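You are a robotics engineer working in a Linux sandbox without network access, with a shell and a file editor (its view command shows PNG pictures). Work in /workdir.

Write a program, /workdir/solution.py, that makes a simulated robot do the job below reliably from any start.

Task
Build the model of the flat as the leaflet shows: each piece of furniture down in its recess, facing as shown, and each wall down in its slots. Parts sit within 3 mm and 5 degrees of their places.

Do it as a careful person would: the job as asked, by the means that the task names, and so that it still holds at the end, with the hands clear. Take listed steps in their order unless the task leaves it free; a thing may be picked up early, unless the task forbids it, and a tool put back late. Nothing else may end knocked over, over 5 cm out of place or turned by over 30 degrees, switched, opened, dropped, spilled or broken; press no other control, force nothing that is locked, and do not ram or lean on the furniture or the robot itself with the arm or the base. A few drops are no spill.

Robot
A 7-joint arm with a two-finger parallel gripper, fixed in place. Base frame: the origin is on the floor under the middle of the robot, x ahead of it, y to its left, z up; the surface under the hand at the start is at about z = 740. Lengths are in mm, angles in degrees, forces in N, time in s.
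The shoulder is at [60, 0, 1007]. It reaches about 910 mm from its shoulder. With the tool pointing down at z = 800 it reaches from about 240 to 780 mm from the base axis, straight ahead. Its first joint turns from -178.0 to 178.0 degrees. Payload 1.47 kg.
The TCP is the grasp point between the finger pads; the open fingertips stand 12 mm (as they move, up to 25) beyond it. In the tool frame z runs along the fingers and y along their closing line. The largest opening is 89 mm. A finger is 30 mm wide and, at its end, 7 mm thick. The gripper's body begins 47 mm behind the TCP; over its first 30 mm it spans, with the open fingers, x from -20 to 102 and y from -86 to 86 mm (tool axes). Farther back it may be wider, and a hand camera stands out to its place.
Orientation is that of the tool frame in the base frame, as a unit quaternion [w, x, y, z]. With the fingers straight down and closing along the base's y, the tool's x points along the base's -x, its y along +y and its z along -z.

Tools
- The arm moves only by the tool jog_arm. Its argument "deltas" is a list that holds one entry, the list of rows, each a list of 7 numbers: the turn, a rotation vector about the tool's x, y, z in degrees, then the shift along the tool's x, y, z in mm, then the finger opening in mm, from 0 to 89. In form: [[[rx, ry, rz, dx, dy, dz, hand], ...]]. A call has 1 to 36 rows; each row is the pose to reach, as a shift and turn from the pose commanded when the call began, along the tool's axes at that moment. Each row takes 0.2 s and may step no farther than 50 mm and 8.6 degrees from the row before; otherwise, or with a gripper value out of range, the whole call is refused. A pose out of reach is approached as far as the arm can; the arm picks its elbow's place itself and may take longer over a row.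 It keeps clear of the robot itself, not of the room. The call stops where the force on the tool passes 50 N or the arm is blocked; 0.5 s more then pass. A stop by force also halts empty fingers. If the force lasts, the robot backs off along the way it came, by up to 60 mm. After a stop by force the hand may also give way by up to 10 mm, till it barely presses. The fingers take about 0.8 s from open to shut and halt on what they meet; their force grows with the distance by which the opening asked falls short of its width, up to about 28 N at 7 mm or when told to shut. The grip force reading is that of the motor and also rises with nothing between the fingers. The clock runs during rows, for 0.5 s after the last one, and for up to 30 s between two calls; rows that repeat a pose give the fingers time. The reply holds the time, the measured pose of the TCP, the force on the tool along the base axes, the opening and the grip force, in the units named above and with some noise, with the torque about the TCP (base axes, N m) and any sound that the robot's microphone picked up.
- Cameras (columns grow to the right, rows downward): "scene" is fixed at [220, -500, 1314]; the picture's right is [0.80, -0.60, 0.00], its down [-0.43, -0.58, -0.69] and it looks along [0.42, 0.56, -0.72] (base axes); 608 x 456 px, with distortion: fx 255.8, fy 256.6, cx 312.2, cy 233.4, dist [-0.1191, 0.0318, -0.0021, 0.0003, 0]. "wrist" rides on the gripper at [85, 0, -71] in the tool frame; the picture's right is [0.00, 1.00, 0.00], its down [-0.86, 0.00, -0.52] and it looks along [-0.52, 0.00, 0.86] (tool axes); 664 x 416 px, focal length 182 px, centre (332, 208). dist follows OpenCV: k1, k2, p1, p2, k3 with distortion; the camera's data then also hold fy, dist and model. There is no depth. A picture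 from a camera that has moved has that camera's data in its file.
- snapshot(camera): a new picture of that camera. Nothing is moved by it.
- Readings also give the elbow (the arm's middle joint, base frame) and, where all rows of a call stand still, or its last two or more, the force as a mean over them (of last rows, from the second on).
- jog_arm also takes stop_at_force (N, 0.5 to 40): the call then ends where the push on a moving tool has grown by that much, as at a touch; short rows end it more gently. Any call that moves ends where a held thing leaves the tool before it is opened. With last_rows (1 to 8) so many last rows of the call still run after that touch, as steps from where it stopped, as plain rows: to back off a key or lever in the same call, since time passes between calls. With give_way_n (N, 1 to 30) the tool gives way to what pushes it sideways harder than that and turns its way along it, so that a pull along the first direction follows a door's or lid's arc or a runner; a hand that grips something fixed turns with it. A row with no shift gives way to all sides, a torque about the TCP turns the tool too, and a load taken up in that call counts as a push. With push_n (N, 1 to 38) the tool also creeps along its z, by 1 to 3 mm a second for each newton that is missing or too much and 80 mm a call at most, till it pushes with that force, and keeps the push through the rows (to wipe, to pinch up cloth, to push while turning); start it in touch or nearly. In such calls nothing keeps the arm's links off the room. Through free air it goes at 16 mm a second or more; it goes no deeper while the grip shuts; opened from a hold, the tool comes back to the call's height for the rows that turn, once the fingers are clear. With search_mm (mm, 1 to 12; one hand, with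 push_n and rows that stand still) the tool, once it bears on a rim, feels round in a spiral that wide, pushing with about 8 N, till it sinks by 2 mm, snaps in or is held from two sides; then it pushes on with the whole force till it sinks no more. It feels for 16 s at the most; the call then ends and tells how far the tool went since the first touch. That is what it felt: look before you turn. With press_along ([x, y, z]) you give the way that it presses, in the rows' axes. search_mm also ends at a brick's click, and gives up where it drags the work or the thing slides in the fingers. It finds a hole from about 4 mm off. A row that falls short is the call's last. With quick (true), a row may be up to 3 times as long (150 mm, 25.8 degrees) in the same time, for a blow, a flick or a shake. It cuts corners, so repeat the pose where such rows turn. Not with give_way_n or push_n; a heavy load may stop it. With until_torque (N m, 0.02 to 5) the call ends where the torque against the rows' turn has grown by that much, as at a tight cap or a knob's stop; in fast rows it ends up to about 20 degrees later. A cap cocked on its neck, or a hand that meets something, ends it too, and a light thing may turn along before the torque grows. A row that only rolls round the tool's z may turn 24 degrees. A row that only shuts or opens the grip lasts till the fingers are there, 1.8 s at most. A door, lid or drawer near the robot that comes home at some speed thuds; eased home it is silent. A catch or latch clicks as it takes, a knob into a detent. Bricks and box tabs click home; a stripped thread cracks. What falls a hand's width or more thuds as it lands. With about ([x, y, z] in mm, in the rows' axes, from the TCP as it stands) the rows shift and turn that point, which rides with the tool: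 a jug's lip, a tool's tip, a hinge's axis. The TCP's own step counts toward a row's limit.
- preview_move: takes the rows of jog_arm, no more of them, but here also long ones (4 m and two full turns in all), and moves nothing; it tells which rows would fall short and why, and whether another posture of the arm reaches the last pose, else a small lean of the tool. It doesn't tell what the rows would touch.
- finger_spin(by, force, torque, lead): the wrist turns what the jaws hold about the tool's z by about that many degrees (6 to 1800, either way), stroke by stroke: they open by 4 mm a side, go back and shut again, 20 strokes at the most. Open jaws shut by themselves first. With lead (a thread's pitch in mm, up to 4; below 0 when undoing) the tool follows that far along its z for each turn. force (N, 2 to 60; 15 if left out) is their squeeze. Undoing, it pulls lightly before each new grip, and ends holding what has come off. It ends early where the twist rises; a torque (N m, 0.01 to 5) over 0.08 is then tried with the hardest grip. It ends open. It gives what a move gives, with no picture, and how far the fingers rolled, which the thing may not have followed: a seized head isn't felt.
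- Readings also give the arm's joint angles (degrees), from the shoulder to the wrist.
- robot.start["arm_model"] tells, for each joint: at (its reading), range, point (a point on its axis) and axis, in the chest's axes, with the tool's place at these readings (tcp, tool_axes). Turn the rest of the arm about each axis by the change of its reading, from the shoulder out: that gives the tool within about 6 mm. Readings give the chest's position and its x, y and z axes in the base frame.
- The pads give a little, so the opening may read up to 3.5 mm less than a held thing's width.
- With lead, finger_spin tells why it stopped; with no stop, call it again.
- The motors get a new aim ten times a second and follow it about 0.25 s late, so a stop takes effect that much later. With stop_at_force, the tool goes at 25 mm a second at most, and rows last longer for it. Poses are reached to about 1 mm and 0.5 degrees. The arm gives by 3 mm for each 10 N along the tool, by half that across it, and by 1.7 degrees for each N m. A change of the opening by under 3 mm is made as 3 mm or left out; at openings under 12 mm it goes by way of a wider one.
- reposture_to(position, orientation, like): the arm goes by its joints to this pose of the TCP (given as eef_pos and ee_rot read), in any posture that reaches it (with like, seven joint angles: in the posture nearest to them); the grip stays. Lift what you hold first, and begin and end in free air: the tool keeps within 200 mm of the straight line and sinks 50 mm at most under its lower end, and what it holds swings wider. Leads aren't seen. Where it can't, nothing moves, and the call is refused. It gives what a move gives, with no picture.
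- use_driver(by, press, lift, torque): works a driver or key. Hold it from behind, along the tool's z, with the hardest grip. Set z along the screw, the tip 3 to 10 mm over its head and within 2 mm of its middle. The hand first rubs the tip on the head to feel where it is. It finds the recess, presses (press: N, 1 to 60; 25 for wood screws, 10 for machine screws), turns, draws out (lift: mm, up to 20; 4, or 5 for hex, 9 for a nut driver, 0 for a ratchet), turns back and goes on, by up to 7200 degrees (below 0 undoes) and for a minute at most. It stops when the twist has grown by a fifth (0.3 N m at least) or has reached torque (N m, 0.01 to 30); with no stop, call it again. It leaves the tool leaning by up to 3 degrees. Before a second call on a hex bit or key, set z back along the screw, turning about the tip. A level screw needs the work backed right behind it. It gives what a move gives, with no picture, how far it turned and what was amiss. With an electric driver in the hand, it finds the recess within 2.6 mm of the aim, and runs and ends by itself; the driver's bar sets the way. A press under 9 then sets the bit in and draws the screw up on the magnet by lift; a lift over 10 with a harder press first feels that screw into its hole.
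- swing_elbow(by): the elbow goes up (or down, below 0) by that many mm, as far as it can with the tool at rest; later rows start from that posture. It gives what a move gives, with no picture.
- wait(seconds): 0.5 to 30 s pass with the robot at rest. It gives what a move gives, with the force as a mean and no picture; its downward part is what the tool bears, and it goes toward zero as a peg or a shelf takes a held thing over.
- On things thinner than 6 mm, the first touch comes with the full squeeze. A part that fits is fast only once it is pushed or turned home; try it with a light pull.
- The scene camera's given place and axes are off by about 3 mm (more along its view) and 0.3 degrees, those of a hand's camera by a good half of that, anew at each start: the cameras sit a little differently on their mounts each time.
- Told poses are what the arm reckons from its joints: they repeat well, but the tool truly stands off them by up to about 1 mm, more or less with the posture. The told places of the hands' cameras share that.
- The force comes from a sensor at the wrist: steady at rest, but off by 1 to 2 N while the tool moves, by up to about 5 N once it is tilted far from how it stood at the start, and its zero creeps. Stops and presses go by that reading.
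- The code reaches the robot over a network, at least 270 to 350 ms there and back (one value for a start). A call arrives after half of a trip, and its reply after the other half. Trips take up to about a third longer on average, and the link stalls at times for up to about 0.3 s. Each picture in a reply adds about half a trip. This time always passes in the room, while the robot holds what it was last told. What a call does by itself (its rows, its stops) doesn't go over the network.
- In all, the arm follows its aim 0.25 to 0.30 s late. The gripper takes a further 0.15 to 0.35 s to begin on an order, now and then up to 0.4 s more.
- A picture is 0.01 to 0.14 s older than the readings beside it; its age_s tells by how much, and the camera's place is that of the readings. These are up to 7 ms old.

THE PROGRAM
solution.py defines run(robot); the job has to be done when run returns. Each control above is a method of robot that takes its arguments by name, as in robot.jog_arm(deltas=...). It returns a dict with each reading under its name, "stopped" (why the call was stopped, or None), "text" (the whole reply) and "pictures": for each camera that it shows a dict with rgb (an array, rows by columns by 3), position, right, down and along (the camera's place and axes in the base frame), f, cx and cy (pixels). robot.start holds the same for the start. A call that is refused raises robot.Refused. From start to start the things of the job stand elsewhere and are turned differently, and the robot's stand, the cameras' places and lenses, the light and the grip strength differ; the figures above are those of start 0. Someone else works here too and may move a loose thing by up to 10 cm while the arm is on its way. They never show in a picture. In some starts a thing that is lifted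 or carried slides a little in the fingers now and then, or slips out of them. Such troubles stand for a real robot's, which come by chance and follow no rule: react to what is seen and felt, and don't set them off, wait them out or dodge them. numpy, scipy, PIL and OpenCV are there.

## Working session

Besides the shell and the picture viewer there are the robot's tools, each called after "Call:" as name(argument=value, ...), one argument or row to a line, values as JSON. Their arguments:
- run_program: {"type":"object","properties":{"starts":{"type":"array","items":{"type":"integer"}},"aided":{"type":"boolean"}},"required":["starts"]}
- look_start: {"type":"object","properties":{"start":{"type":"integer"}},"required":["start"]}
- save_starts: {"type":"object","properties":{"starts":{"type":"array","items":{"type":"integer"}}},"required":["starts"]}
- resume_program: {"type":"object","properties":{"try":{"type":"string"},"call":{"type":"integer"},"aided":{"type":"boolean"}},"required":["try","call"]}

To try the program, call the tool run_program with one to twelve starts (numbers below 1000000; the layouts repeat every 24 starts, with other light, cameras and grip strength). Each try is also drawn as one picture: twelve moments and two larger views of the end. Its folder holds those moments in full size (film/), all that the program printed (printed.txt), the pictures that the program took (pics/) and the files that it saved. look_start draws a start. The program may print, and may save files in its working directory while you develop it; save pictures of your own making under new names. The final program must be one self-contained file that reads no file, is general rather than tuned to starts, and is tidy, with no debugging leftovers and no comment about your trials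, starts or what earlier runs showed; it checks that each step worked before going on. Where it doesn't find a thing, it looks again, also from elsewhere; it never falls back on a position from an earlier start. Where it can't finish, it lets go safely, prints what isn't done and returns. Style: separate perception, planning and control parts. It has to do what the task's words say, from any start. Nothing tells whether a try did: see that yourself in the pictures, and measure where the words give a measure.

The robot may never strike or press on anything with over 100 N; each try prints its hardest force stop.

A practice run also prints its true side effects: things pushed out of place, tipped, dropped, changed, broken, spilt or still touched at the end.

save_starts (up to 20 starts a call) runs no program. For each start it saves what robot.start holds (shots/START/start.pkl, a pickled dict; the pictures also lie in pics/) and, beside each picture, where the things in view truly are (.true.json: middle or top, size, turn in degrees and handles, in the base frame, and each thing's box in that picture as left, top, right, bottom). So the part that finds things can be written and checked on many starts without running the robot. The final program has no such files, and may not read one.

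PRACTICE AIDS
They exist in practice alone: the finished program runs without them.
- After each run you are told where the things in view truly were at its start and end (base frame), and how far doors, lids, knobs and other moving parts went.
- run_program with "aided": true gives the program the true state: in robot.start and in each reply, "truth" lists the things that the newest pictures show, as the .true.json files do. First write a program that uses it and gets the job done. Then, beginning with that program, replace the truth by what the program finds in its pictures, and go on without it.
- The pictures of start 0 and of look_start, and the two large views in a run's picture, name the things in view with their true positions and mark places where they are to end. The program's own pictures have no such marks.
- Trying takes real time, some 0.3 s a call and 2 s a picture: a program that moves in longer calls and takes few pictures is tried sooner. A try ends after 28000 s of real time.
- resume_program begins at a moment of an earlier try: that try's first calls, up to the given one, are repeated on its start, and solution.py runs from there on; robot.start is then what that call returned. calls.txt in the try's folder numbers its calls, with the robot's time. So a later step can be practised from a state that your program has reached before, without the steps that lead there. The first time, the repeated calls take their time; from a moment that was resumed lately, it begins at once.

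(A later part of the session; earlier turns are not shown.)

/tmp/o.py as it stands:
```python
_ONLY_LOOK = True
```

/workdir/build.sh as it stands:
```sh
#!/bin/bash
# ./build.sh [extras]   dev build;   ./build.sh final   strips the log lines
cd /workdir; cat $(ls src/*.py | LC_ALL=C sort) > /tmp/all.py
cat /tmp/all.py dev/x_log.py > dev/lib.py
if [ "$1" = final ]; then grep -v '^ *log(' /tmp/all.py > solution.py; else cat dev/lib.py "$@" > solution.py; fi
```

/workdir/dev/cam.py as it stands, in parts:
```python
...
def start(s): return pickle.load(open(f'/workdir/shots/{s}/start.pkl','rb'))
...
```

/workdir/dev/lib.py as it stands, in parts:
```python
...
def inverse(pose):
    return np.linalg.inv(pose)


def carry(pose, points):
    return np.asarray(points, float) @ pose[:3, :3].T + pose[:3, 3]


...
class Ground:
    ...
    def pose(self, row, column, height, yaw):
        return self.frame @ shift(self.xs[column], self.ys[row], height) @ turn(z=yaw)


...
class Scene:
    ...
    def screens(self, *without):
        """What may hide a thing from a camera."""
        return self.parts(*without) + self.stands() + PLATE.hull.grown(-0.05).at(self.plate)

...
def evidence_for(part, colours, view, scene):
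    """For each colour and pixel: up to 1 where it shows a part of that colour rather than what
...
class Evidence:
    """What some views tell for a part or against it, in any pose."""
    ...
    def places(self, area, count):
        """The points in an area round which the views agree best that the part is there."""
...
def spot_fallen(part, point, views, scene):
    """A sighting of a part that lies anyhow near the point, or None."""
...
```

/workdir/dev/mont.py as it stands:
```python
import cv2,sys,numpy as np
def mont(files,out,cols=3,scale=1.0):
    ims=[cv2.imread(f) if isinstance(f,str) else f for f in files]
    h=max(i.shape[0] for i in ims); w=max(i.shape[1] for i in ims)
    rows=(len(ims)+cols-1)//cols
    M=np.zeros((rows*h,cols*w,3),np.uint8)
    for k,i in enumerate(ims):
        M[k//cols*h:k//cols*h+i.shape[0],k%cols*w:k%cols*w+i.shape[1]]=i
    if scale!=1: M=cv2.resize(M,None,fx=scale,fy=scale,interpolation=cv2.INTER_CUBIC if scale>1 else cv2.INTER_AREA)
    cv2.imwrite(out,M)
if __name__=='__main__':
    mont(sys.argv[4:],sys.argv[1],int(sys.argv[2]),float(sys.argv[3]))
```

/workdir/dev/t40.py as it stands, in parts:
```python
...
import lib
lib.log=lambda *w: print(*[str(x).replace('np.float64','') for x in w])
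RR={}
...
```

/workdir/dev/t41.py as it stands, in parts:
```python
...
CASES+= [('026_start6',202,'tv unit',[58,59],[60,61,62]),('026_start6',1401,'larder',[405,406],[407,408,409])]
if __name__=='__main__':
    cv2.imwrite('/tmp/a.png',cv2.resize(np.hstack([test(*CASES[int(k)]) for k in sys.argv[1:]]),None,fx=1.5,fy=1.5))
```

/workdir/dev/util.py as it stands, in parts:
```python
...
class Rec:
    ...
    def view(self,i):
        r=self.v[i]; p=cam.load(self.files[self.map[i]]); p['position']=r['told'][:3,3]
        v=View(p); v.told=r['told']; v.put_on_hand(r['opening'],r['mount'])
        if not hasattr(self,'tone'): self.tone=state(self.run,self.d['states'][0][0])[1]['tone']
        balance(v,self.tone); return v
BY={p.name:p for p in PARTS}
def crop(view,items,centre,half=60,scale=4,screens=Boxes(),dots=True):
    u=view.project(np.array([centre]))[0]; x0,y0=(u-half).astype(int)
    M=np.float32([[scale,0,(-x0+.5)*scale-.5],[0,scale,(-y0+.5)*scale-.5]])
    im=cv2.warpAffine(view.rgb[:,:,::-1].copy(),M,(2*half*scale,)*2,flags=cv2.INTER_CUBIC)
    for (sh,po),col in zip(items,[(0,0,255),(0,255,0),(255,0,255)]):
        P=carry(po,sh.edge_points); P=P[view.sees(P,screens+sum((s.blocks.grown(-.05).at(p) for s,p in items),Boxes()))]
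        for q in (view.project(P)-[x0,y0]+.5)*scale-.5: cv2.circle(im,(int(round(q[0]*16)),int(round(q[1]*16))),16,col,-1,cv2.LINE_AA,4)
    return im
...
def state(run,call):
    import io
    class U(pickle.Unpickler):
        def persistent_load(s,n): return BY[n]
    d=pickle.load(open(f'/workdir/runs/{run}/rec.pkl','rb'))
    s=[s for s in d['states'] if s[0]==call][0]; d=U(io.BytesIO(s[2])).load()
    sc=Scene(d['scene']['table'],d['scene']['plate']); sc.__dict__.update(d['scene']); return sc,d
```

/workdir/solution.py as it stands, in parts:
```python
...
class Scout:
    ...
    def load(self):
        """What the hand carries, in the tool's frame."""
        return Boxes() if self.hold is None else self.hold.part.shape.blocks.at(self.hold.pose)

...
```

Call:
resume_program(
  try="027_start49",
  call=353,
)

```text
start 49: the program ran to its end; ended at 735 s after 37 calls; force stops 0; side effects: none; picture: runs/028_start49/film.png
truly, at the start (base frame, mm): model sofa middle [305.0, 166.0, 757.0], turned 152.0 degrees; model coffee table middle [682.0, 117.0, 751.0], turned -157.0 degrees; model tv unit middle [441.0, 130.0, 765.0], turned -102.0 degrees; model bed middle [609.0, 36.0, 760.0], turned -16.0 degrees; model bathtub middle [510.0, -22.0, 754.0], turned 83.0 degrees; model washstand middle [699.0, 443.0, 760.0], turned -161.0 degrees; model desk middle [552.0, 138.0, 765.0], turned -121.0 degrees; model kitchen island middle [512.0, 270.0, 761.0], turned -145.0 degrees; model kitchen counter middle [709.0, 274.0, 761.0], turned -128.0 degrees; model larder middle [489.0, 513.0, 783.0], turned 91.0 degrees; model wardrobe middle [595.0, 324.0, 781.0], turned -170.0 degrees; model long inner wall middle [187.0, 651.0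, 798.0], turned 33.0 degrees; model short inner wall middle [209.0, 618.0, 798.0], turned 33.0 degrees; model entrance wall middle [144.0, 719.0, 798.0], turned 33.0 degrees; model side wall middle [165.0, 685.0, 798.0], turned 33.0 degrees; model back wall middle [100.0, 786.0, 798.0], turned 33.0 degrees
truly, at the end (base frame, mm): model sofa middle [289.0, 346.0, 778.0], turned -135.0 degrees; model coffee table middle [236.0, 398.0, 773.0], turned -112.0 degrees; model tv unit middle [181.0, 446.0, 786.0], turned 45.0 degrees; model bed middle [470.0, 369.0, 781.0], turned -45.0 degrees; model bathtub middle [365.0, 252.0, 775.0], turned 45.0 degrees; model washstand middle [299.0, 285.0, 781.0], turned 135.0 degrees; model desk middle [449.0, 431.0, 786.0], turned -45.0 degrees; model kitchen island middle [285.0, 504.0, 782.0], turned 135.0 degrees; model kitchen counter middle [343.0, 535.0, 782.0], turned -45.0 degrees; model larder middle [398.0, 448.0, 804.0], turned -135.0 degrees; model wardrobe middle [401.0, 303.0, 802.0], turned 135.0 degrees; model long inner wall middle [350.0, 582.0, 795.0], turned 35.0 degrees; model short inner wall middle [209.0, 618.0, 798.0], turned 33.0 degrees; model entrance wall middle [144.0, 719.0, 798.0], turned 33.0 degrees; model side wall middle [165.0, 685.0, 798.0], turned 33.0 degrees; model back wall middle [100.0, 786.0, 798.0], turned 33.0 degrees
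```

```bash
cd /workdir && cat > dev/resume_all.py <<'E'
# python3 dev/resume_all.py RUN ... : writes /tmp/res.py holding the wall-stage states of these runs, chosen by the robot's time
import sys,pickle,base64,lzma,re
S={}
for run in sys.argv[1:]:
    d=pickle.load(open(f'/workdir/runs/{run}/rec.pkl','rb'))
    T={int(l.split()[0]):float(l.split()[1]) for l in open(f'/workdir/runs/{run}/calls.txt') if re.match(r'\d+ ',l)}
    for c,n,b in d['states']:
        if 'wall' in n: S[T[c]]=(c,b); print(run[-2:],c,n[:5],end='; ')
z=base64.b64encode(lzma.compress(pickle.dumps(S))).decode()
open('/tmp/res.py','w').write(f'''
_ALL = "{z}"
_run3 = run
def run(robot):
    global _RESUME, _RESUME_CALL
    import lzma, base64
    S = pickle.loads(lzma.decompress(base64.b64decode(_ALL)))
    _RESUME_CALL, b = S[min(S, key=lambda t: abs(t - robot.start["time"]))]
    _RESUME = base64.b64encode(b)
    _run3(robot)
''')
E
python3 dev/resume_all.py 027_start49 027_start51 027_start53 027_start55; ./build.sh dev/x_rec.py /tmp/res.py /tmp/o.py dev/x_dropw.py; ls -la solution.py; grep DROP runs/028*/log.txt
```

```text
49 353 long ; 49 380 short; 49 407 side ; 49 433 entra; 49 459 balco; 49 486 back ; 51 470 long ; 51 496 short; 51 522 side ; 51 549 entra; 51 571 entra; 51 600 balco; 51 629 balco; 51 659 back ; 51 678 back ; 51 708 back ; 51 738 back ; 53 399 long ; 53 428 short; 53 454 side ; 53 480 entra; 53 505 balco; 53 531 back ; 53 556 back ; 53 587 back ; 53 618 back ; 55 368 long ; 55 394 short; 55 421 side ; 55 447 entra; 55 474 balco; 55 501 back ; -rw-r--r-- 1 agent agent 768157 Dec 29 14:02 solution.py
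  DROP long inner wall 0.63 [ -0.04  -0.38  85.73 -71.79  60.82 121.42]
```

Call:
resume_program(
  try="027_start49",
  call=353,
)

```text
start 49: the program ran to its end; ended at 729 s after 34 calls; force stops 0; side effects: none; picture: runs/029_start49/film.png
truly, at the start (base frame, mm): model sofa middle [305.0, 166.0, 757.0], turned 152.0 degrees; model coffee table middle [682.0, 117.0, 751.0], turned -157.0 degrees; model tv unit middle [441.0, 130.0, 765.0], turned -102.0 degrees; model bed middle [609.0, 36.0, 760.0], turned -16.0 degrees; model bathtub middle [510.0, -22.0, 754.0], turned 83.0 degrees; model washstand middle [699.0, 443.0, 760.0], turned -161.0 degrees; model desk middle [552.0, 138.0, 765.0], turned -121.0 degrees; model kitchen island middle [512.0, 270.0, 761.0], turned -145.0 degrees; model kitchen counter middle [709.0, 274.0, 761.0], turned -128.0 degrees; model larder middle [489.0, 513.0, 783.0], turned 91.0 degrees; model wardrobe middle [595.0, 324.0, 781.0], turned -170.0 degrees; model long inner wall middle [187.0, 651.0, 798.0], turned 33.0 degrees; model short inner wall middle [209.0, 618.0, 798.0], turned 33.0 degrees; model entrance wall middle [144.0, 719.0, 798.0], turned 33.0 degrees; model side wall middle [165.0, 685.0, 798.0], turned 33.0 degrees; model back wall middle [100.0, 786.0, 798.0], turned 33.0 degrees
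truly, at the end (base frame, mm): model sofa middle [289.0, 346.0, 778.0], turned -135.0 degrees; model coffee table middle [236.0, 398.0, 773.0], turned -112.0 degrees; model tv unit middle [181.0, 446.0, 786.0], turned 45.0 degrees; model bed middle [470.0, 369.0, 781.0], turned -45.0 degrees; model bathtub middle [365.0, 252.0, 775.0], turned 45.0 degrees; model washstand middle [299.0, 285.0, 781.0], turned 135.0 degrees; model desk middle [449.0, 431.0, 786.0], turned -45.0 degrees; model kitchen island middle [286.0, 504.0, 782.0], turned 135.0 degrees; model kitchen counter middle [344.0, 534.0, 782.0], turned -45.0 degrees; model larder middle [398.0, 448.0, 804.0], turned -135.0 degrees; model wardrobe middle [401.0, 303.0, 802.0], turned 135.0 degrees; model long inner wall middle [303.0, 616.0, 777.0], turned 33.0 degrees; model short inner wall middle [209.0, 618.0, 798.0], turned 33.0 degrees; model entrance wall middle [144.0, 719.0, 798.0], turned 33.0 degrees; model side wall middle [165.0, 685.0, 798.0], turned 33.0 degrees; model back wall middle [100.0, 786.0, 798.0], turned 33.0 degrees
```

Call:
resume_program(
  try="027_start49",
  call=407,
)

```text
start 49: the program ran to its end; ended at 832 s after 33 calls; force stops 0; side effects: none; picture: runs/030_start49/film.png
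truly, at the start (base frame, mm): model sofa middle [305.0, 166.0, 757.0], turned 152.0 degrees; model coffee table middle [682.0, 117.0, 751.0], turned -157.0 degrees; model tv unit middle [441.0, 130.0, 765.0], turned -102.0 degrees; model bed middle [609.0, 36.0, 760.0], turned -16.0 degrees; model bathtub middle [510.0, -22.0, 754.0], turned 83.0 degrees; model washstand middle [699.0, 443.0, 760.0], turned -161.0 degrees; model desk middle [552.0, 138.0, 765.0], turned -121.0 degrees; model kitchen island middle [512.0, 270.0, 761.0], turned -145.0 degrees; model kitchen counter middle [709.0, 274.0, 761.0], turned -128.0 degrees; model larder middle [489.0, 513.0, 783.0], turned 91.0 degrees; model wardrobe middle [595.0, 324.0, 781.0], turned -170.0 degrees; model long inner wall middle [187.0, 651.0, 798.0], turned 33.0 degrees; model short inner wall middle [209.0, 618.0, 798.0], turned 33.0 degrees; model entrance wall middle [144.0, 719.0, 798.0], turned 33.0 degrees; model side wall middle [165.0, 685.0, 798.0], turned 33.0 degrees; model back wall middle [100.0, 786.0, 798.0], turned 33.0 degrees
truly, at the end (base frame, mm): model sofa middle [289.0, 346.0, 778.0], turned -135.0 degrees; model coffee table middle [236.0, 398.0, 773.0], turned -112.0 degrees; model tv unit middle [181.0, 446.0, 786.0], turned 45.0 degrees; model bed middle [470.0, 369.0, 781.0], turned -45.0 degrees; model bathtub middle [365.0, 252.0, 775.0], turned 45.0 degrees; model washstand middle [299.0, 285.0, 781.0], turned 135.0 degrees; model desk middle [449.0, 431.0, 786.0], turned -45.0 degrees; model kitchen island middle [286.0, 504.0, 782.0], turned 135.0 degrees; model kitchen counter middle [344.0, 535.0, 782.0], turned -45.0 degrees; model larder middle [398.0,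 448.0, 804.0], turned -135.0 degrees; model wardrobe middle [401.0, 303.0, 802.0], turned 135.0 degrees; model long inner wall middle [356.0, 377.0, 805.0], turned 45.0 degrees; model short inner wall middle [369.0, 307.0, 805.0], turned -45.0 degrees; model entrance wall middle [142.0, 722.0, 798.0], turned 33.0 degrees; model side wall middle [237.0, 688.0, 771.0], turned 29.0 degrees; model back wall middle [100.0, 786.0, 798.0], turned 33.0 degrees
```

Call:
resume_program(
  try="027_start49",
  call=459,
)

```text
start 49: the program ran to its end; ended at 938 s after 37 calls; force stops 0; side effects: none; picture: runs/031_start49/film.png
truly, at the start (base frame, mm): model sofa middle [305.0, 166.0, 757.0], turned 152.0 degrees; model coffee table middle [682.0, 117.0, 751.0], turned -157.0 degrees; model tv unit middle [441.0, 130.0, 765.0], turned -102.0 degrees; model bed middle [609.0, 36.0, 760.0], turned -16.0 degrees; model bathtub middle [510.0, -22.0, 754.0], turned 83.0 degrees; model washstand middle [699.0, 443.0, 760.0], turned -161.0 degrees; model desk middle [552.0, 138.0, 765.0], turned -121.0 degrees; model kitchen island middle [512.0, 270.0, 761.0], turned -145.0 degrees; model kitchen counter middle [709.0, 274.0, 761.0], turned -128.0 degrees; model larder middle [489.0, 513.0, 783.0], turned 91.0 degrees; model wardrobe middle [595.0, 324.0, 781.0], turned -170.0 degrees; model long inner wall middle [187.0, 651.0, 798.0], turned 33.0 degrees; model short inner wall middle [209.0, 618.0, 798.0], turned 33.0 degrees; model entrance wall middle [144.0, 719.0, 798.0], turned 33.0 degrees; model side wall middle [165.0, 685.0, 798.0], turned 33.0 degrees; model back wall middle [100.0, 786.0, 798.0], turned 33.0 degrees
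truly, at the end (base frame, mm): model sofa middle [289.0, 346.0, 778.0], turned -135.0 degrees; model coffee table middle [236.0, 398.0, 773.0], turned -112.0 degrees; model tv unit middle [181.0, 446.0, 786.0], turned 45.0 degrees; model bed middle [470.0, 369.0, 781.0], turned -45.0 degrees; model bathtub middle [365.0, 252.0, 775.0], turned 45.0 degrees; model washstand middle [299.0, 285.0, 781.0], turned 135.0 degrees; model desk middle [449.0, 431.0, 786.0], turned -45.0 degrees; model kitchen island middle [286.0, 504.0, 782.0], turned 135.0 degrees; model kitchen counter middle [344.0, 535.0, 782.0], turned -45.0 degrees; model larder middle [398.0, 448.0, 804.0], turned -135.0 degrees; model wardrobe middle [401.0, 303.0, 802.0], turned 135.0 degrees; model long inner wall middle [356.0, 377.0, 805.0], turned 45.0 degrees; model short inner wall middle [369.0, 307.0, 805.0], turned -45.0 degrees; model entrance wall middle [223.0, 510.0, 805.0], turned 45.0 degrees; model side wall middle [439.0, 294.0, 805.0], turned -135.0 degrees; model back wall middle [101.0, 786.0, 798.0], turned 33.0 degrees
```

```bash
cd /workdir; grep DROP runs/0{29,30,31}*/log.txt
```

```text
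runs/029_start49/log.txt:  DROP long inner wall 0.47 [  -0.06    0.01   83.63 -122.59   73.31  120.9 ]
runs/030_start49/log.txt:  DROP side wall 0.15 [   0.05    0.2  -126.48 -238.57  110.14  115.11]
runs/031_start49/log.txt:  DROP balcony wall 0.59 [  -0.78    2.9    31.87 -158.81    9.23  124.86]
```

Call:
resume_program(
  try="027_start49",
  call=486,
)

```text
start 49: the program ran to its end; ended at 996 s after 39 calls; force stops 0; side effects: none; picture: runs/032_start49/film.png
truly, at the start (base frame, mm): model sofa middle [305.0, 166.0, 757.0], turned 152.0 degrees; model coffee table middle [682.0, 117.0, 751.0], turned -157.0 degrees; model tv unit middle [441.0, 130.0, 765.0], turned -102.0 degrees; model bed middle [609.0, 36.0, 760.0], turned -16.0 degrees; model bathtub middle [510.0, -22.0, 754.0], turned 83.0 degrees; model washstand middle [699.0, 443.0, 760.0], turned -161.0 degrees; model desk middle [552.0, 138.0, 765.0], turned -121.0 degrees; model kitchen island middle [512.0, 270.0, 761.0], turned -145.0 degrees; model kitchen counter middle [709.0, 274.0, 761.0], turned -128.0 degrees; model larder middle [489.0, 513.0, 783.0], turned 91.0 degrees; model wardrobe middle [595.0, 324.0, 781.0], turned -170.0 degrees; model long inner wall middle [187.0, 651.0, 798.0], turned 33.0 degrees; model short inner wall middle [209.0, 618.0, 798.0], turned 33.0 degrees; model entrance wall middle [144.0, 719.0, 798.0], turned 33.0 degrees; model side wall middle [165.0, 685.0, 798.0], turned 33.0 degrees; model back wall middle [100.0, 786.0, 798.0], turned 33.0 degrees
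truly, at the end (base frame, mm): model sofa middle [289.0, 346.0, 778.0], turned -135.0 degrees; model tv unit middle [181.0, 446.0, 786.0], turned 45.0 degrees; model bed middle [470.0, 369.0, 781.0], turned -45.0 degrees; model bathtub middle [365.0, 252.0, 775.0], turned 45.0 degrees; model washstand middle [299.0, 285.0, 781.0], turned 135.0 degrees; model desk middle [449.0, 431.0, 786.0], turned -45.0 degrees; model kitchen island middle [285.0, 504.0, 782.0], turned 135.0 degrees; model kitchen counter middle [344.0, 534.0, 782.0], turned -45.0 degrees; model larder middle [398.0, 447.0, 804.0], turned -136.0 degrees; model wardrobe middle [401.0, 303.0, 802.0], turned 135.0 degrees; model long inner wall middle [356.0, 377.0, 805.0], turned 45.0 degrees; model short inner wall middle [370.0, 307.0, 805.0], turned -45.0 degrees; model entrance wall middle [223.0, 510.0, 805.0], turned 45.0 degrees; model side wall middle [439.0, 294.0, 805.0], turned -135.0 degrees; model back wall middle [329.0, 471.0, 806.0], turned -136.0 degrees; model balcony wall middle [244.0, 315.0, 805.0], turned -45.0 degrees
```

Call:
resume_program(
  try="027_start53",
  call=428,
)

```text
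start 53: the program ran to its end; ended at 842 s after 35 calls; force stops 0; side effects: none; picture: runs/033_start53/film.png
truly, at the start (base frame, mm): model sofa middle [370.0, -189.0, 757.0], turned -113.0 degrees; model coffee table middle [278.0, -143.0, 751.0], turned 141.0 degrees; model tv unit middle [295.0, -18.0, 765.0], turned -101.0 degrees; model bed middle [475.0, -324.0, 760.0], turned -83.0 degrees; model bathtub middle [498.0, -236.0, 754.0], turned -153.0 degrees; model washstand middle [303.0, -333.0, 760.0], turned 21.0 degrees; model desk middle [626.0, -413.0, 765.0], turned -39.0 degrees; model kitchen island middle [496.0, -167.0, 761.0], turned 3.0 degrees; model kitchen counter middle [652.0, -257.0, 761.0], turned -147.0 degrees; model larder middle [444.0, -504.0, 783.0], turned -150.0 degrees; model wardrobe middle [342.0, -427.0, 781.0], turned -55.0 degrees; model long inner wall middle [515.0, 339.0, 798.0], turned 18.0 degrees; model short inner wall middle [527.0, 301.0, 798.0], turned 18.0 degrees; model entrance wall middle [490.0, 415.0, 798.0], turned 18.0 degrees; model side wall middle [502.0, 377.0, 798.0], turned 18.0 degrees; model back wall middle [466.0, 491.0, 798.0], turned 18.0 degrees
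truly, at the end (base frame, mm): model sofa middle [399.0, 40.0, 778.0], turned -180.0 degrees; model coffee table middle [398.0, 115.0, 773.0], turned -39.0 degrees; model tv unit middle [393.0, 187.0, 786.0], turned 0.0 degrees; model bed middle [543.0, -72.0, 781.0], turned -90.0 degrees; model bathtub middle [386.0, -80.0, 775.0], turned 0.0 degrees; model washstand middle [363.0, -10.0, 781.0], turned 90.0 degrees; model desk middle [572.0, -12.0, 786.0], turned -90.0 degrees; model kitchen island middle [508.0, 155.0, 782.0], turned 90.0 degrees; model kitchen counter middle [572.0, 135.0, 782.0], turned -90.0 degrees; model larder middle [548.0, 35.0, 804.0], turned 180.0 degrees; model wardrobe middle [448.0, -69.0, 802.0], turned 90.0 degrees; model long inner wall middle [468.0, 15.0, 805.0], turned 0.0 degrees; model short inner wall middle [548.0, -152.0, 760.0], turned -174.0 degrees; model entrance wall middle [490.0, 415.0, 798.0], turned 18.0 degrees; model side wall middle [502.0, 377.0, 798.0], turned 18.0 degrees; model back wall middle [466.0, 491.0, 798.0], turned 18.0 degrees
```

Call:
resume_program(
  try="027_start53",
  call=454,
)

```text
start 53: the program ran to its end; ended at 887 s after 35 calls; force stops 0; side effects: none; picture: runs/034_start53/film.png
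truly, at the start (base frame, mm): model sofa middle [370.0, -189.0, 757.0], turned -113.0 degrees; model coffee table middle [278.0, -143.0, 751.0], turned 141.0 degrees; model tv unit middle [295.0, -18.0, 765.0], turned -101.0 degrees; model bed middle [475.0, -324.0, 760.0], turned -83.0 degrees; model bathtub middle [498.0, -236.0, 754.0], turned -153.0 degrees; model washstand middle [303.0, -333.0, 760.0], turned 21.0 degrees; model desk middle [626.0, -413.0, 765.0], turned -39.0 degrees; model kitchen island middle [496.0, -167.0, 761.0], turned 3.0 degrees; model kitchen counter middle [652.0, -257.0, 761.0], turned -147.0 degrees; model larder middle [444.0, -504.0, 783.0], turned -150.0 degrees; model wardrobe middle [342.0, -427.0, 781.0], turned -55.0 degrees; model long inner wall middle [515.0, 339.0, 798.0], turned 18.0 degrees; model short inner wall middle [527.0, 301.0, 798.0], turned 18.0 degrees; model entrance wall middle [490.0, 415.0, 798.0], turned 18.0 degrees; model side wall middle [502.0, 377.0, 798.0], turned 18.0 degrees; model back wall middle [466.0, 491.0, 798.0], turned 18.0 degrees
truly, at the end (base frame, mm): model sofa middle [399.0, 40.0, 778.0], turned -180.0 degrees; model coffee table middle [398.0, 115.0, 773.0], turned -39.0 degrees; model tv unit middle [393.0, 187.0, 786.0], turned 0.0 degrees; model bed middle [543.0, -72.0, 781.0], turned -90.0 degrees; model bathtub middle [386.0, -80.0, 775.0], turned 0.0 degrees; model washstand middle [363.0, -10.0, 781.0], turned 90.0 degrees; model desk middle [584.0, -12.0, 778.0], turned -91.0 degrees; model kitchen island middle [508.0, 155.0, 782.0], turned 90.0 degrees; model kitchen counter middle [572.0, 135.0, 782.0], turned -90.0 degrees; model larder middle [548.0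, 35.0, 804.0], turned -180.0 degrees; model wardrobe middle [448.0, -69.0, 802.0], turned 90.0 degrees; model long inner wall middle [468.0, 15.0, 805.0], turned 0.0 degrees; model short inner wall middle [428.0, -44.0, 805.0], turned -90.0 degrees; model entrance wall middle [490.0, 415.0, 798.0], turned 18.0 degrees; model side wall middle [572.0, -22.0, 838.0], turned 0.0 degrees; model back wall middle [466.0, 491.0, 798.0], turned 18.0 degrees
```

Call:
resume_program(
  try="027_start53",
  call=480,
)

```text
start 53: the program ran to its end; ended at 919 s after 29 calls; force stops 0; side effects: none; picture: runs/035_start53/film.png
truly, at the start (base frame, mm): model sofa middle [370.0, -189.0, 757.0], turned -113.0 degrees; model coffee table middle [278.0, -143.0, 751.0], turned 141.0 degrees; model tv unit middle [295.0, -18.0, 765.0], turned -101.0 degrees; model bed middle [475.0, -324.0, 760.0], turned -83.0 degrees; model bathtub middle [498.0, -236.0, 754.0], turned -153.0 degrees; model washstand middle [303.0, -333.0, 760.0], turned 21.0 degrees; model desk middle [626.0, -413.0, 765.0], turned -39.0 degrees; model kitchen island middle [496.0, -167.0, 761.0], turned 3.0 degrees; model kitchen counter middle [652.0, -257.0, 761.0], turned -147.0 degrees; model larder middle [444.0, -504.0, 783.0], turned -150.0 degrees; model wardrobe middle [342.0, -427.0, 781.0], turned -55.0 degrees; model long inner wall middle [515.0, 339.0, 798.0], turned 18.0 degrees; model short inner wall middle [527.0, 301.0, 798.0], turned 18.0 degrees; model entrance wall middle [490.0, 415.0, 798.0], turned 18.0 degrees; model side wall middle [502.0, 377.0, 798.0], turned 18.0 degrees; model back wall middle [466.0, 491.0, 798.0], turned 18.0 degrees
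truly, at the end (base frame, mm): model sofa middle [399.0, 40.0, 778.0], turned -180.0 degrees; model coffee table middle [398.0, 115.0, 773.0], turned -39.0 degrees; model tv unit middle [393.0, 187.0, 786.0], turned 0.0 degrees; model bed middle [543.0, -72.0, 781.0], turned -90.0 degrees; model bathtub middle [386.0, -80.0, 775.0], turned 0.0 degrees; model washstand middle [363.0, -10.0, 781.0], turned 90.0 degrees; model kitchen island middle [508.0, 155.0, 782.0], turned 90.0 degrees; model kitchen counter middle [571.0, 135.0, 782.0], turned -90.0 degrees; model larder middle [548.0, 35.0, 804.0], turned -180.0 degrees; model wardrobe middle [448.0, -69.0, 802.0], turned 90.0 degrees; model long inner wall middle [468.0, 15.0, 805.0], turned 0.0 degrees; model short inner wall middle [428.0, -44.0, 805.0], turned -90.0 degrees; model entrance wall middle [481.0, 268.0, 770.0], turned 0.0 degrees; model side wall middle [468.0, -103.0, 805.0], turned 0.0 degrees; model back wall middle [466.0, 491.0, 798.0], turned 18.0 degrees; model balcony wall middle [478.0, 453.0, 798.0], turned 18.0 degrees
```

Call:
resume_program(
  try="027_start53",
  call=505,
)

```text
start 53: the program ran to its end; ended at 978 s after 37 calls; force stops 0; side effects: model front wall broken; picture: runs/036_start53/film.png
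truly, at the start (base frame, mm): model sofa middle [370.0, -189.0, 757.0], turned -113.0 degrees; model coffee table middle [278.0, -143.0, 751.0], turned 141.0 degrees; model tv unit middle [295.0, -18.0, 765.0], turned -101.0 degrees; model bed middle [475.0, -324.0, 760.0], turned -83.0 degrees; model bathtub middle [498.0, -236.0, 754.0], turned -153.0 degrees; model washstand middle [303.0, -333.0, 760.0], turned 21.0 degrees; model desk middle [626.0, -413.0, 765.0], turned -39.0 degrees; model kitchen island middle [496.0, -167.0, 761.0], turned 3.0 degrees; model kitchen counter middle [652.0, -257.0, 761.0], turned -147.0 degrees; model larder middle [444.0, -504.0, 783.0], turned -150.0 degrees; model wardrobe middle [342.0, -427.0, 781.0], turned -55.0 degrees; model long inner wall middle [515.0, 339.0, 798.0], turned 18.0 degrees; model short inner wall middle [527.0, 301.0, 798.0], turned 18.0 degrees; model entrance wall middle [490.0, 415.0, 798.0], turned 18.0 degrees; model side wall middle [502.0, 377.0, 798.0], turned 18.0 degrees; model back wall middle [466.0, 491.0, 798.0], turned 18.0 degrees
truly, at the end (base frame, mm): model sofa middle [399.0, 40.0, 778.0], turned -180.0 degrees; model coffee table middle [398.0, 115.0, 773.0], turned -39.0 degrees; model tv unit middle [393.0, 187.0, 786.0], turned 0.0 degrees; model bed middle [543.0, -72.0, 781.0], turned -90.0 degrees; model bathtub middle [386.0, -80.0, 775.0], turned 0.0 degrees; model washstand middle [363.0, -10.0, 781.0], turned 90.0 degrees; model desk middle [572.0, -12.0, 786.0], turned -90.0 degrees; model kitchen island middle [508.0, 155.0, 782.0], turned 90.0 degrees; model kitchen counter middle [572.0, 135.0, 782.0], turned -90.0 degrees; model larder middle [548.0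, 35.0, 804.0], turned -180.0 degrees; model wardrobe middle [448.0, -69.0, 802.0], turned 90.0 degrees; model long inner wall middle [468.0, 15.0, 805.0], turned 0.0 degrees; model short inner wall middle [428.0, -44.0, 805.0], turned -90.0 degrees; model entrance wall middle [468.0, 203.0, 805.0], turned 0.0 degrees; model side wall middle [468.0, -103.0, 805.0], turned 0.0 degrees; model back wall middle [466.0, 491.0, 798.0], turned 18.0 degrees
```

Call:
resume_program(
  try="027_start53",
  call=531,
)

```text
start 53: the program ran to its end; ended at 1030 s after 32 calls; force stops 0; side effects: none; picture: runs/037_start53/film.png
truly, at the start (base frame, mm): model sofa middle [370.0, -189.0, 757.0], turned -113.0 degrees; model coffee table middle [278.0, -143.0, 751.0], turned 141.0 degrees; model tv unit middle [295.0, -18.0, 765.0], turned -101.0 degrees; model bed middle [475.0, -324.0, 760.0], turned -83.0 degrees; model bathtub middle [498.0, -236.0, 754.0], turned -153.0 degrees; model washstand middle [303.0, -333.0, 760.0], turned 21.0 degrees; model desk middle [626.0, -413.0, 765.0], turned -39.0 degrees; model kitchen island middle [496.0, -167.0, 761.0], turned 3.0 degrees; model kitchen counter middle [652.0, -257.0, 761.0], turned -147.0 degrees; model larder middle [444.0, -504.0, 783.0], turned -150.0 degrees; model wardrobe middle [342.0, -427.0, 781.0], turned -55.0 degrees; model long inner wall middle [515.0, 339.0, 798.0], turned 18.0 degrees; model short inner wall middle [527.0, 301.0, 798.0], turned 18.0 degrees; model entrance wall middle [490.0, 415.0, 798.0], turned 18.0 degrees; model side wall middle [502.0, 377.0, 798.0], turned 18.0 degrees; model back wall middle [466.0, 491.0, 798.0], turned 18.0 degrees
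truly, at the end (base frame, mm): model sofa middle [399.0, 40.0, 778.0], turned -180.0 degrees; model coffee table middle [398.0, 115.0, 773.0], turned -39.0 degrees; model tv unit middle [393.0, 187.0, 786.0], turned 0.0 degrees; model bed middle [543.0, -72.0, 781.0], turned -90.0 degrees; model bathtub middle [386.0, -80.0, 775.0], turned 0.0 degrees; model washstand middle [363.0, -10.0, 781.0], turned 90.0 degrees; model desk middle [572.0, -12.0, 786.0], turned -90.0 degrees; model kitchen island middle [508.0, 155.0, 782.0], turned 90.0 degrees; model kitchen counter middle [571.0, 135.0, 782.0], turned -90.0 degrees; model larder middle [548.0, 35.0, 804.0], turned -180.0 degrees; model wardrobe middle [448.0, -69.0, 802.0], turned 90.0 degrees; model long inner wall middle [468.0, 15.0, 805.0], turned 0.0 degrees; model short inner wall middle [428.0, -44.0, 805.0], turned -90.0 degrees; model entrance wall middle [468.0, 206.0, 805.0], turned 0.0 degrees; model side wall middle [468.0, -103.0, 805.0], turned 0.0 degrees; model back wall middle [600.0, 68.0, 825.0], turned 127.0 degrees
```

```bash
cd /workdir; grep DROP runs/03[2-9]*/log.txt | cut -c6-; cat > dev/drops.py <<'E'
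import sys,glob,cv2,os,numpy as np
ims=[]
for n in sys.argv[2:]:
    d=glob.glob(f'/workdir/runs/{int(n):03d}_*')[0]
    F=sorted(glob.glob(d+'/pics/*wrist.png'),key=lambda f:int(os.path.basename(f).split('_')[0]))
    im=cv2.imread(F[int(sys.argv[1])])[:340,92:572].copy(); cv2.putText(im,n,(4,20),0,.7,(0,0,255),2); ims.append(im)
c=min(4,len(ims))
while len(ims)%c: ims.append(ims[0]*0)
cv2.imwrite('/tmp/a.png',np.vstack([np.hstack(ims[k:k+c]) for k in range(0,len(ims),c)]))
E
python3 dev/drops.py -4 28 29 30 31 32 33 34 35 36 37
```

```text
032_start49/log.txt:  DROP back wall 0.67 [ 18.56  -9.73  83.5  -87.37  57.6  146.29]
033_start53/log.txt:  DROP short inner wall 0.81 [ -0.    -0.14  20.14  49.53  -0.48 117.08]
034_start53/log.txt:  DROP side wall 0.79 [ -0.2   -0.17  93.6   73.93  48.74 116.17]
035_start53/log.txt:  DROP entrance wall 0.82 [  -0.01    0.01   92.98 -187.98   12.42   66.99]
036_start53/log.txt:  DROP balcony wall 0.86 [  0.09   0.2   15.07 -36.66 -88.96 128.39]
037_start53/log.txt:  DROP back wall 0.93 [  0.11   0.1   19.96 -30.08 137.   237.95]
```

View /tmp/a.png

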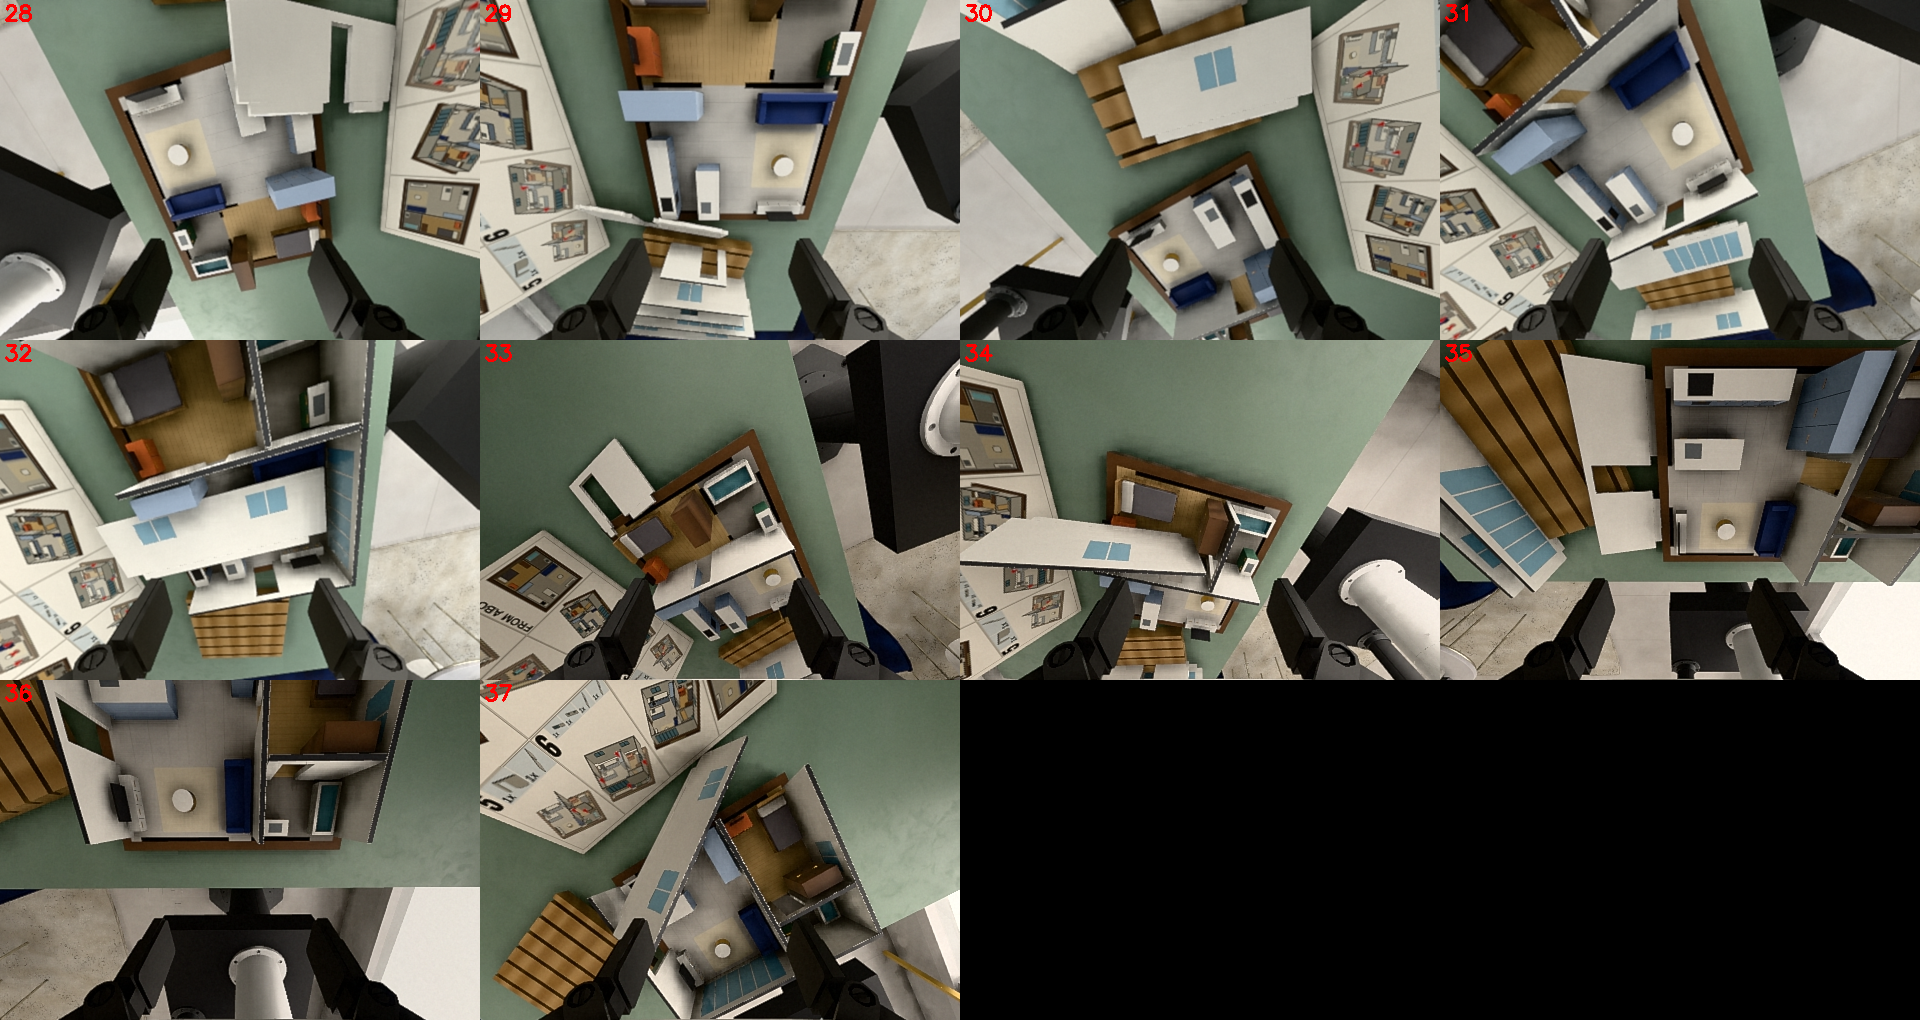

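```bash
cd /workdir && cat > dev/t43.py <<'E'
from util import *
import lib
lib.log=lambda *w: print(*[str(x).replace('np.float64','') for x in w]) if '-v' in sys.argv else None
TRUE={28:(350,582,795),29:(303,616,777),30:(237,688,771),32:(329,471,806),33:(548,-152,760),34:(572,-22,838),35:(481,268,770),37:(600,68,825)}
def load(n):
    run=os.path.basename(glob.glob(f'/workdir/runs/{n:03d}_*')[0]); R=Rec(run); c,name,_=R.d['states'][-1]; sc,d=state(run,c)
    V=[R.view(i) for i,v in enumerate(R.v) if v['call']>c]
    return sc,BY[name],V,d
if __name__=='__main__':
    ims=[]
    for n in [int(a) for a in sys.argv[1:] if a[0]!='-']:
        sc,p,V,d=load(n); t0=time.time()
        x,y,_=carry(inverse(sc.table),sc.lost[p][:3,3])
        pts=Evidence(p,V[:2],sc).places((x-220,x+220,y-220,y+220),2)
        b=None
        for pt in pts:
            b=spot_fallen(p,pt,V,sc)
            if b: break
        c=carry(b.pose,p.shape.hull.centres[0]) if b else pts[0] if pts else sc.lost[p][:3,3]
        print(n,p.name,len(V),'pts',np.round(pts).tolist(),'=>',round(time.time()-t0),'s',b and (round(b.edges,2),round(b.colours,2),b.pose[2,:3],c-TRUE.get(n,c)))
        if b: pickle.dump(b.pose,open(f'/tmp/wall{n}.pkl','wb'))
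        v=V[1]; e=evidence_for(p,set(p.shape.face_colours),v,sc).max(0)[1:-1,1:-1]; v2=copy.copy(v); v2.rgb=np.uint8(np.dstack([np.clip(e,0,1),0*e,np.clip(-e,0,1)])*255)
        ims.append(np.vstack([crop(v,[(p.shape,b.pose)] if b else [],c,110,1,sc.screens()),crop(v2,[],c,110,1),crop(V[-1],[(p.shape,b.pose)] if b else [],c,110,1,sc.screens())]))
    cv2.imwrite('/tmp/a.png',np.hstack(ims))
E
python3 dev/t43.py 28 29 30 31 32 33 34 35 37; python3 - <<'E'
import pickle
s=pickle.load(open('/workdir/shots/0/start.pkl','rb'))
m=s['arm_model']; print([j['range'] for j in (m['joints'] if 'joints' in m else m)])
E
```

```text
28 long inner wall 5 pts [[409.0, 601.0, 767.0]] => 11 s (0.78, np.float64(0.95), array([-0.41, -0.91, -0.07]), array([-0.26, -0.02, -0.57]))
29 long inner wall 5 pts [[226.0, 568.0, 772.0]] => 11 s None
30 side wall 5 pts [[288.0, 750.0, 767.0]] => 12 s (0.91, np.float64(0.95), array([-0.  ,  1.  ,  0.01]), array([ 0.  , -0.07, -0.46]))
31 balcony wall 5 pts [[95.0, 538.0, 772.0]] => 14 s (0.88, np.float64(0.88), array([ 0., -1.,  0.]), array([0., 0., 0.]))
32 back wall 5 pts [[402.0, 567.0, 782.0]] => 13 s None
33 short inner wall 5 pts [[519.0, -160.0, 767.0], [543.0, 150.0, 757.0]] => 8 s (0.82, np.float64(0.98), array([-0.04, -0.95, -0.3 ]), array([ 0.06, -0.74, -0.77]))
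34 side wall 5 pts [[491.0, -24.0, 792.0]] => 11 s None
35 entrance wall 5 pts [[385.0, 278.0, 772.0]] => 12 s (0.75, np.float64(0.92), array([-0.1 , -0.95,  0.31]), array([-0.02,  0.64,  0.22]))
37 back wall 4 pts [[631.0, 50.0, 772.0]] => 11 s NoneTraceback (most recent call last):
  File "<stdin>", line 3, in <module>
TypeError: string indices must be integers, not 'str'
```

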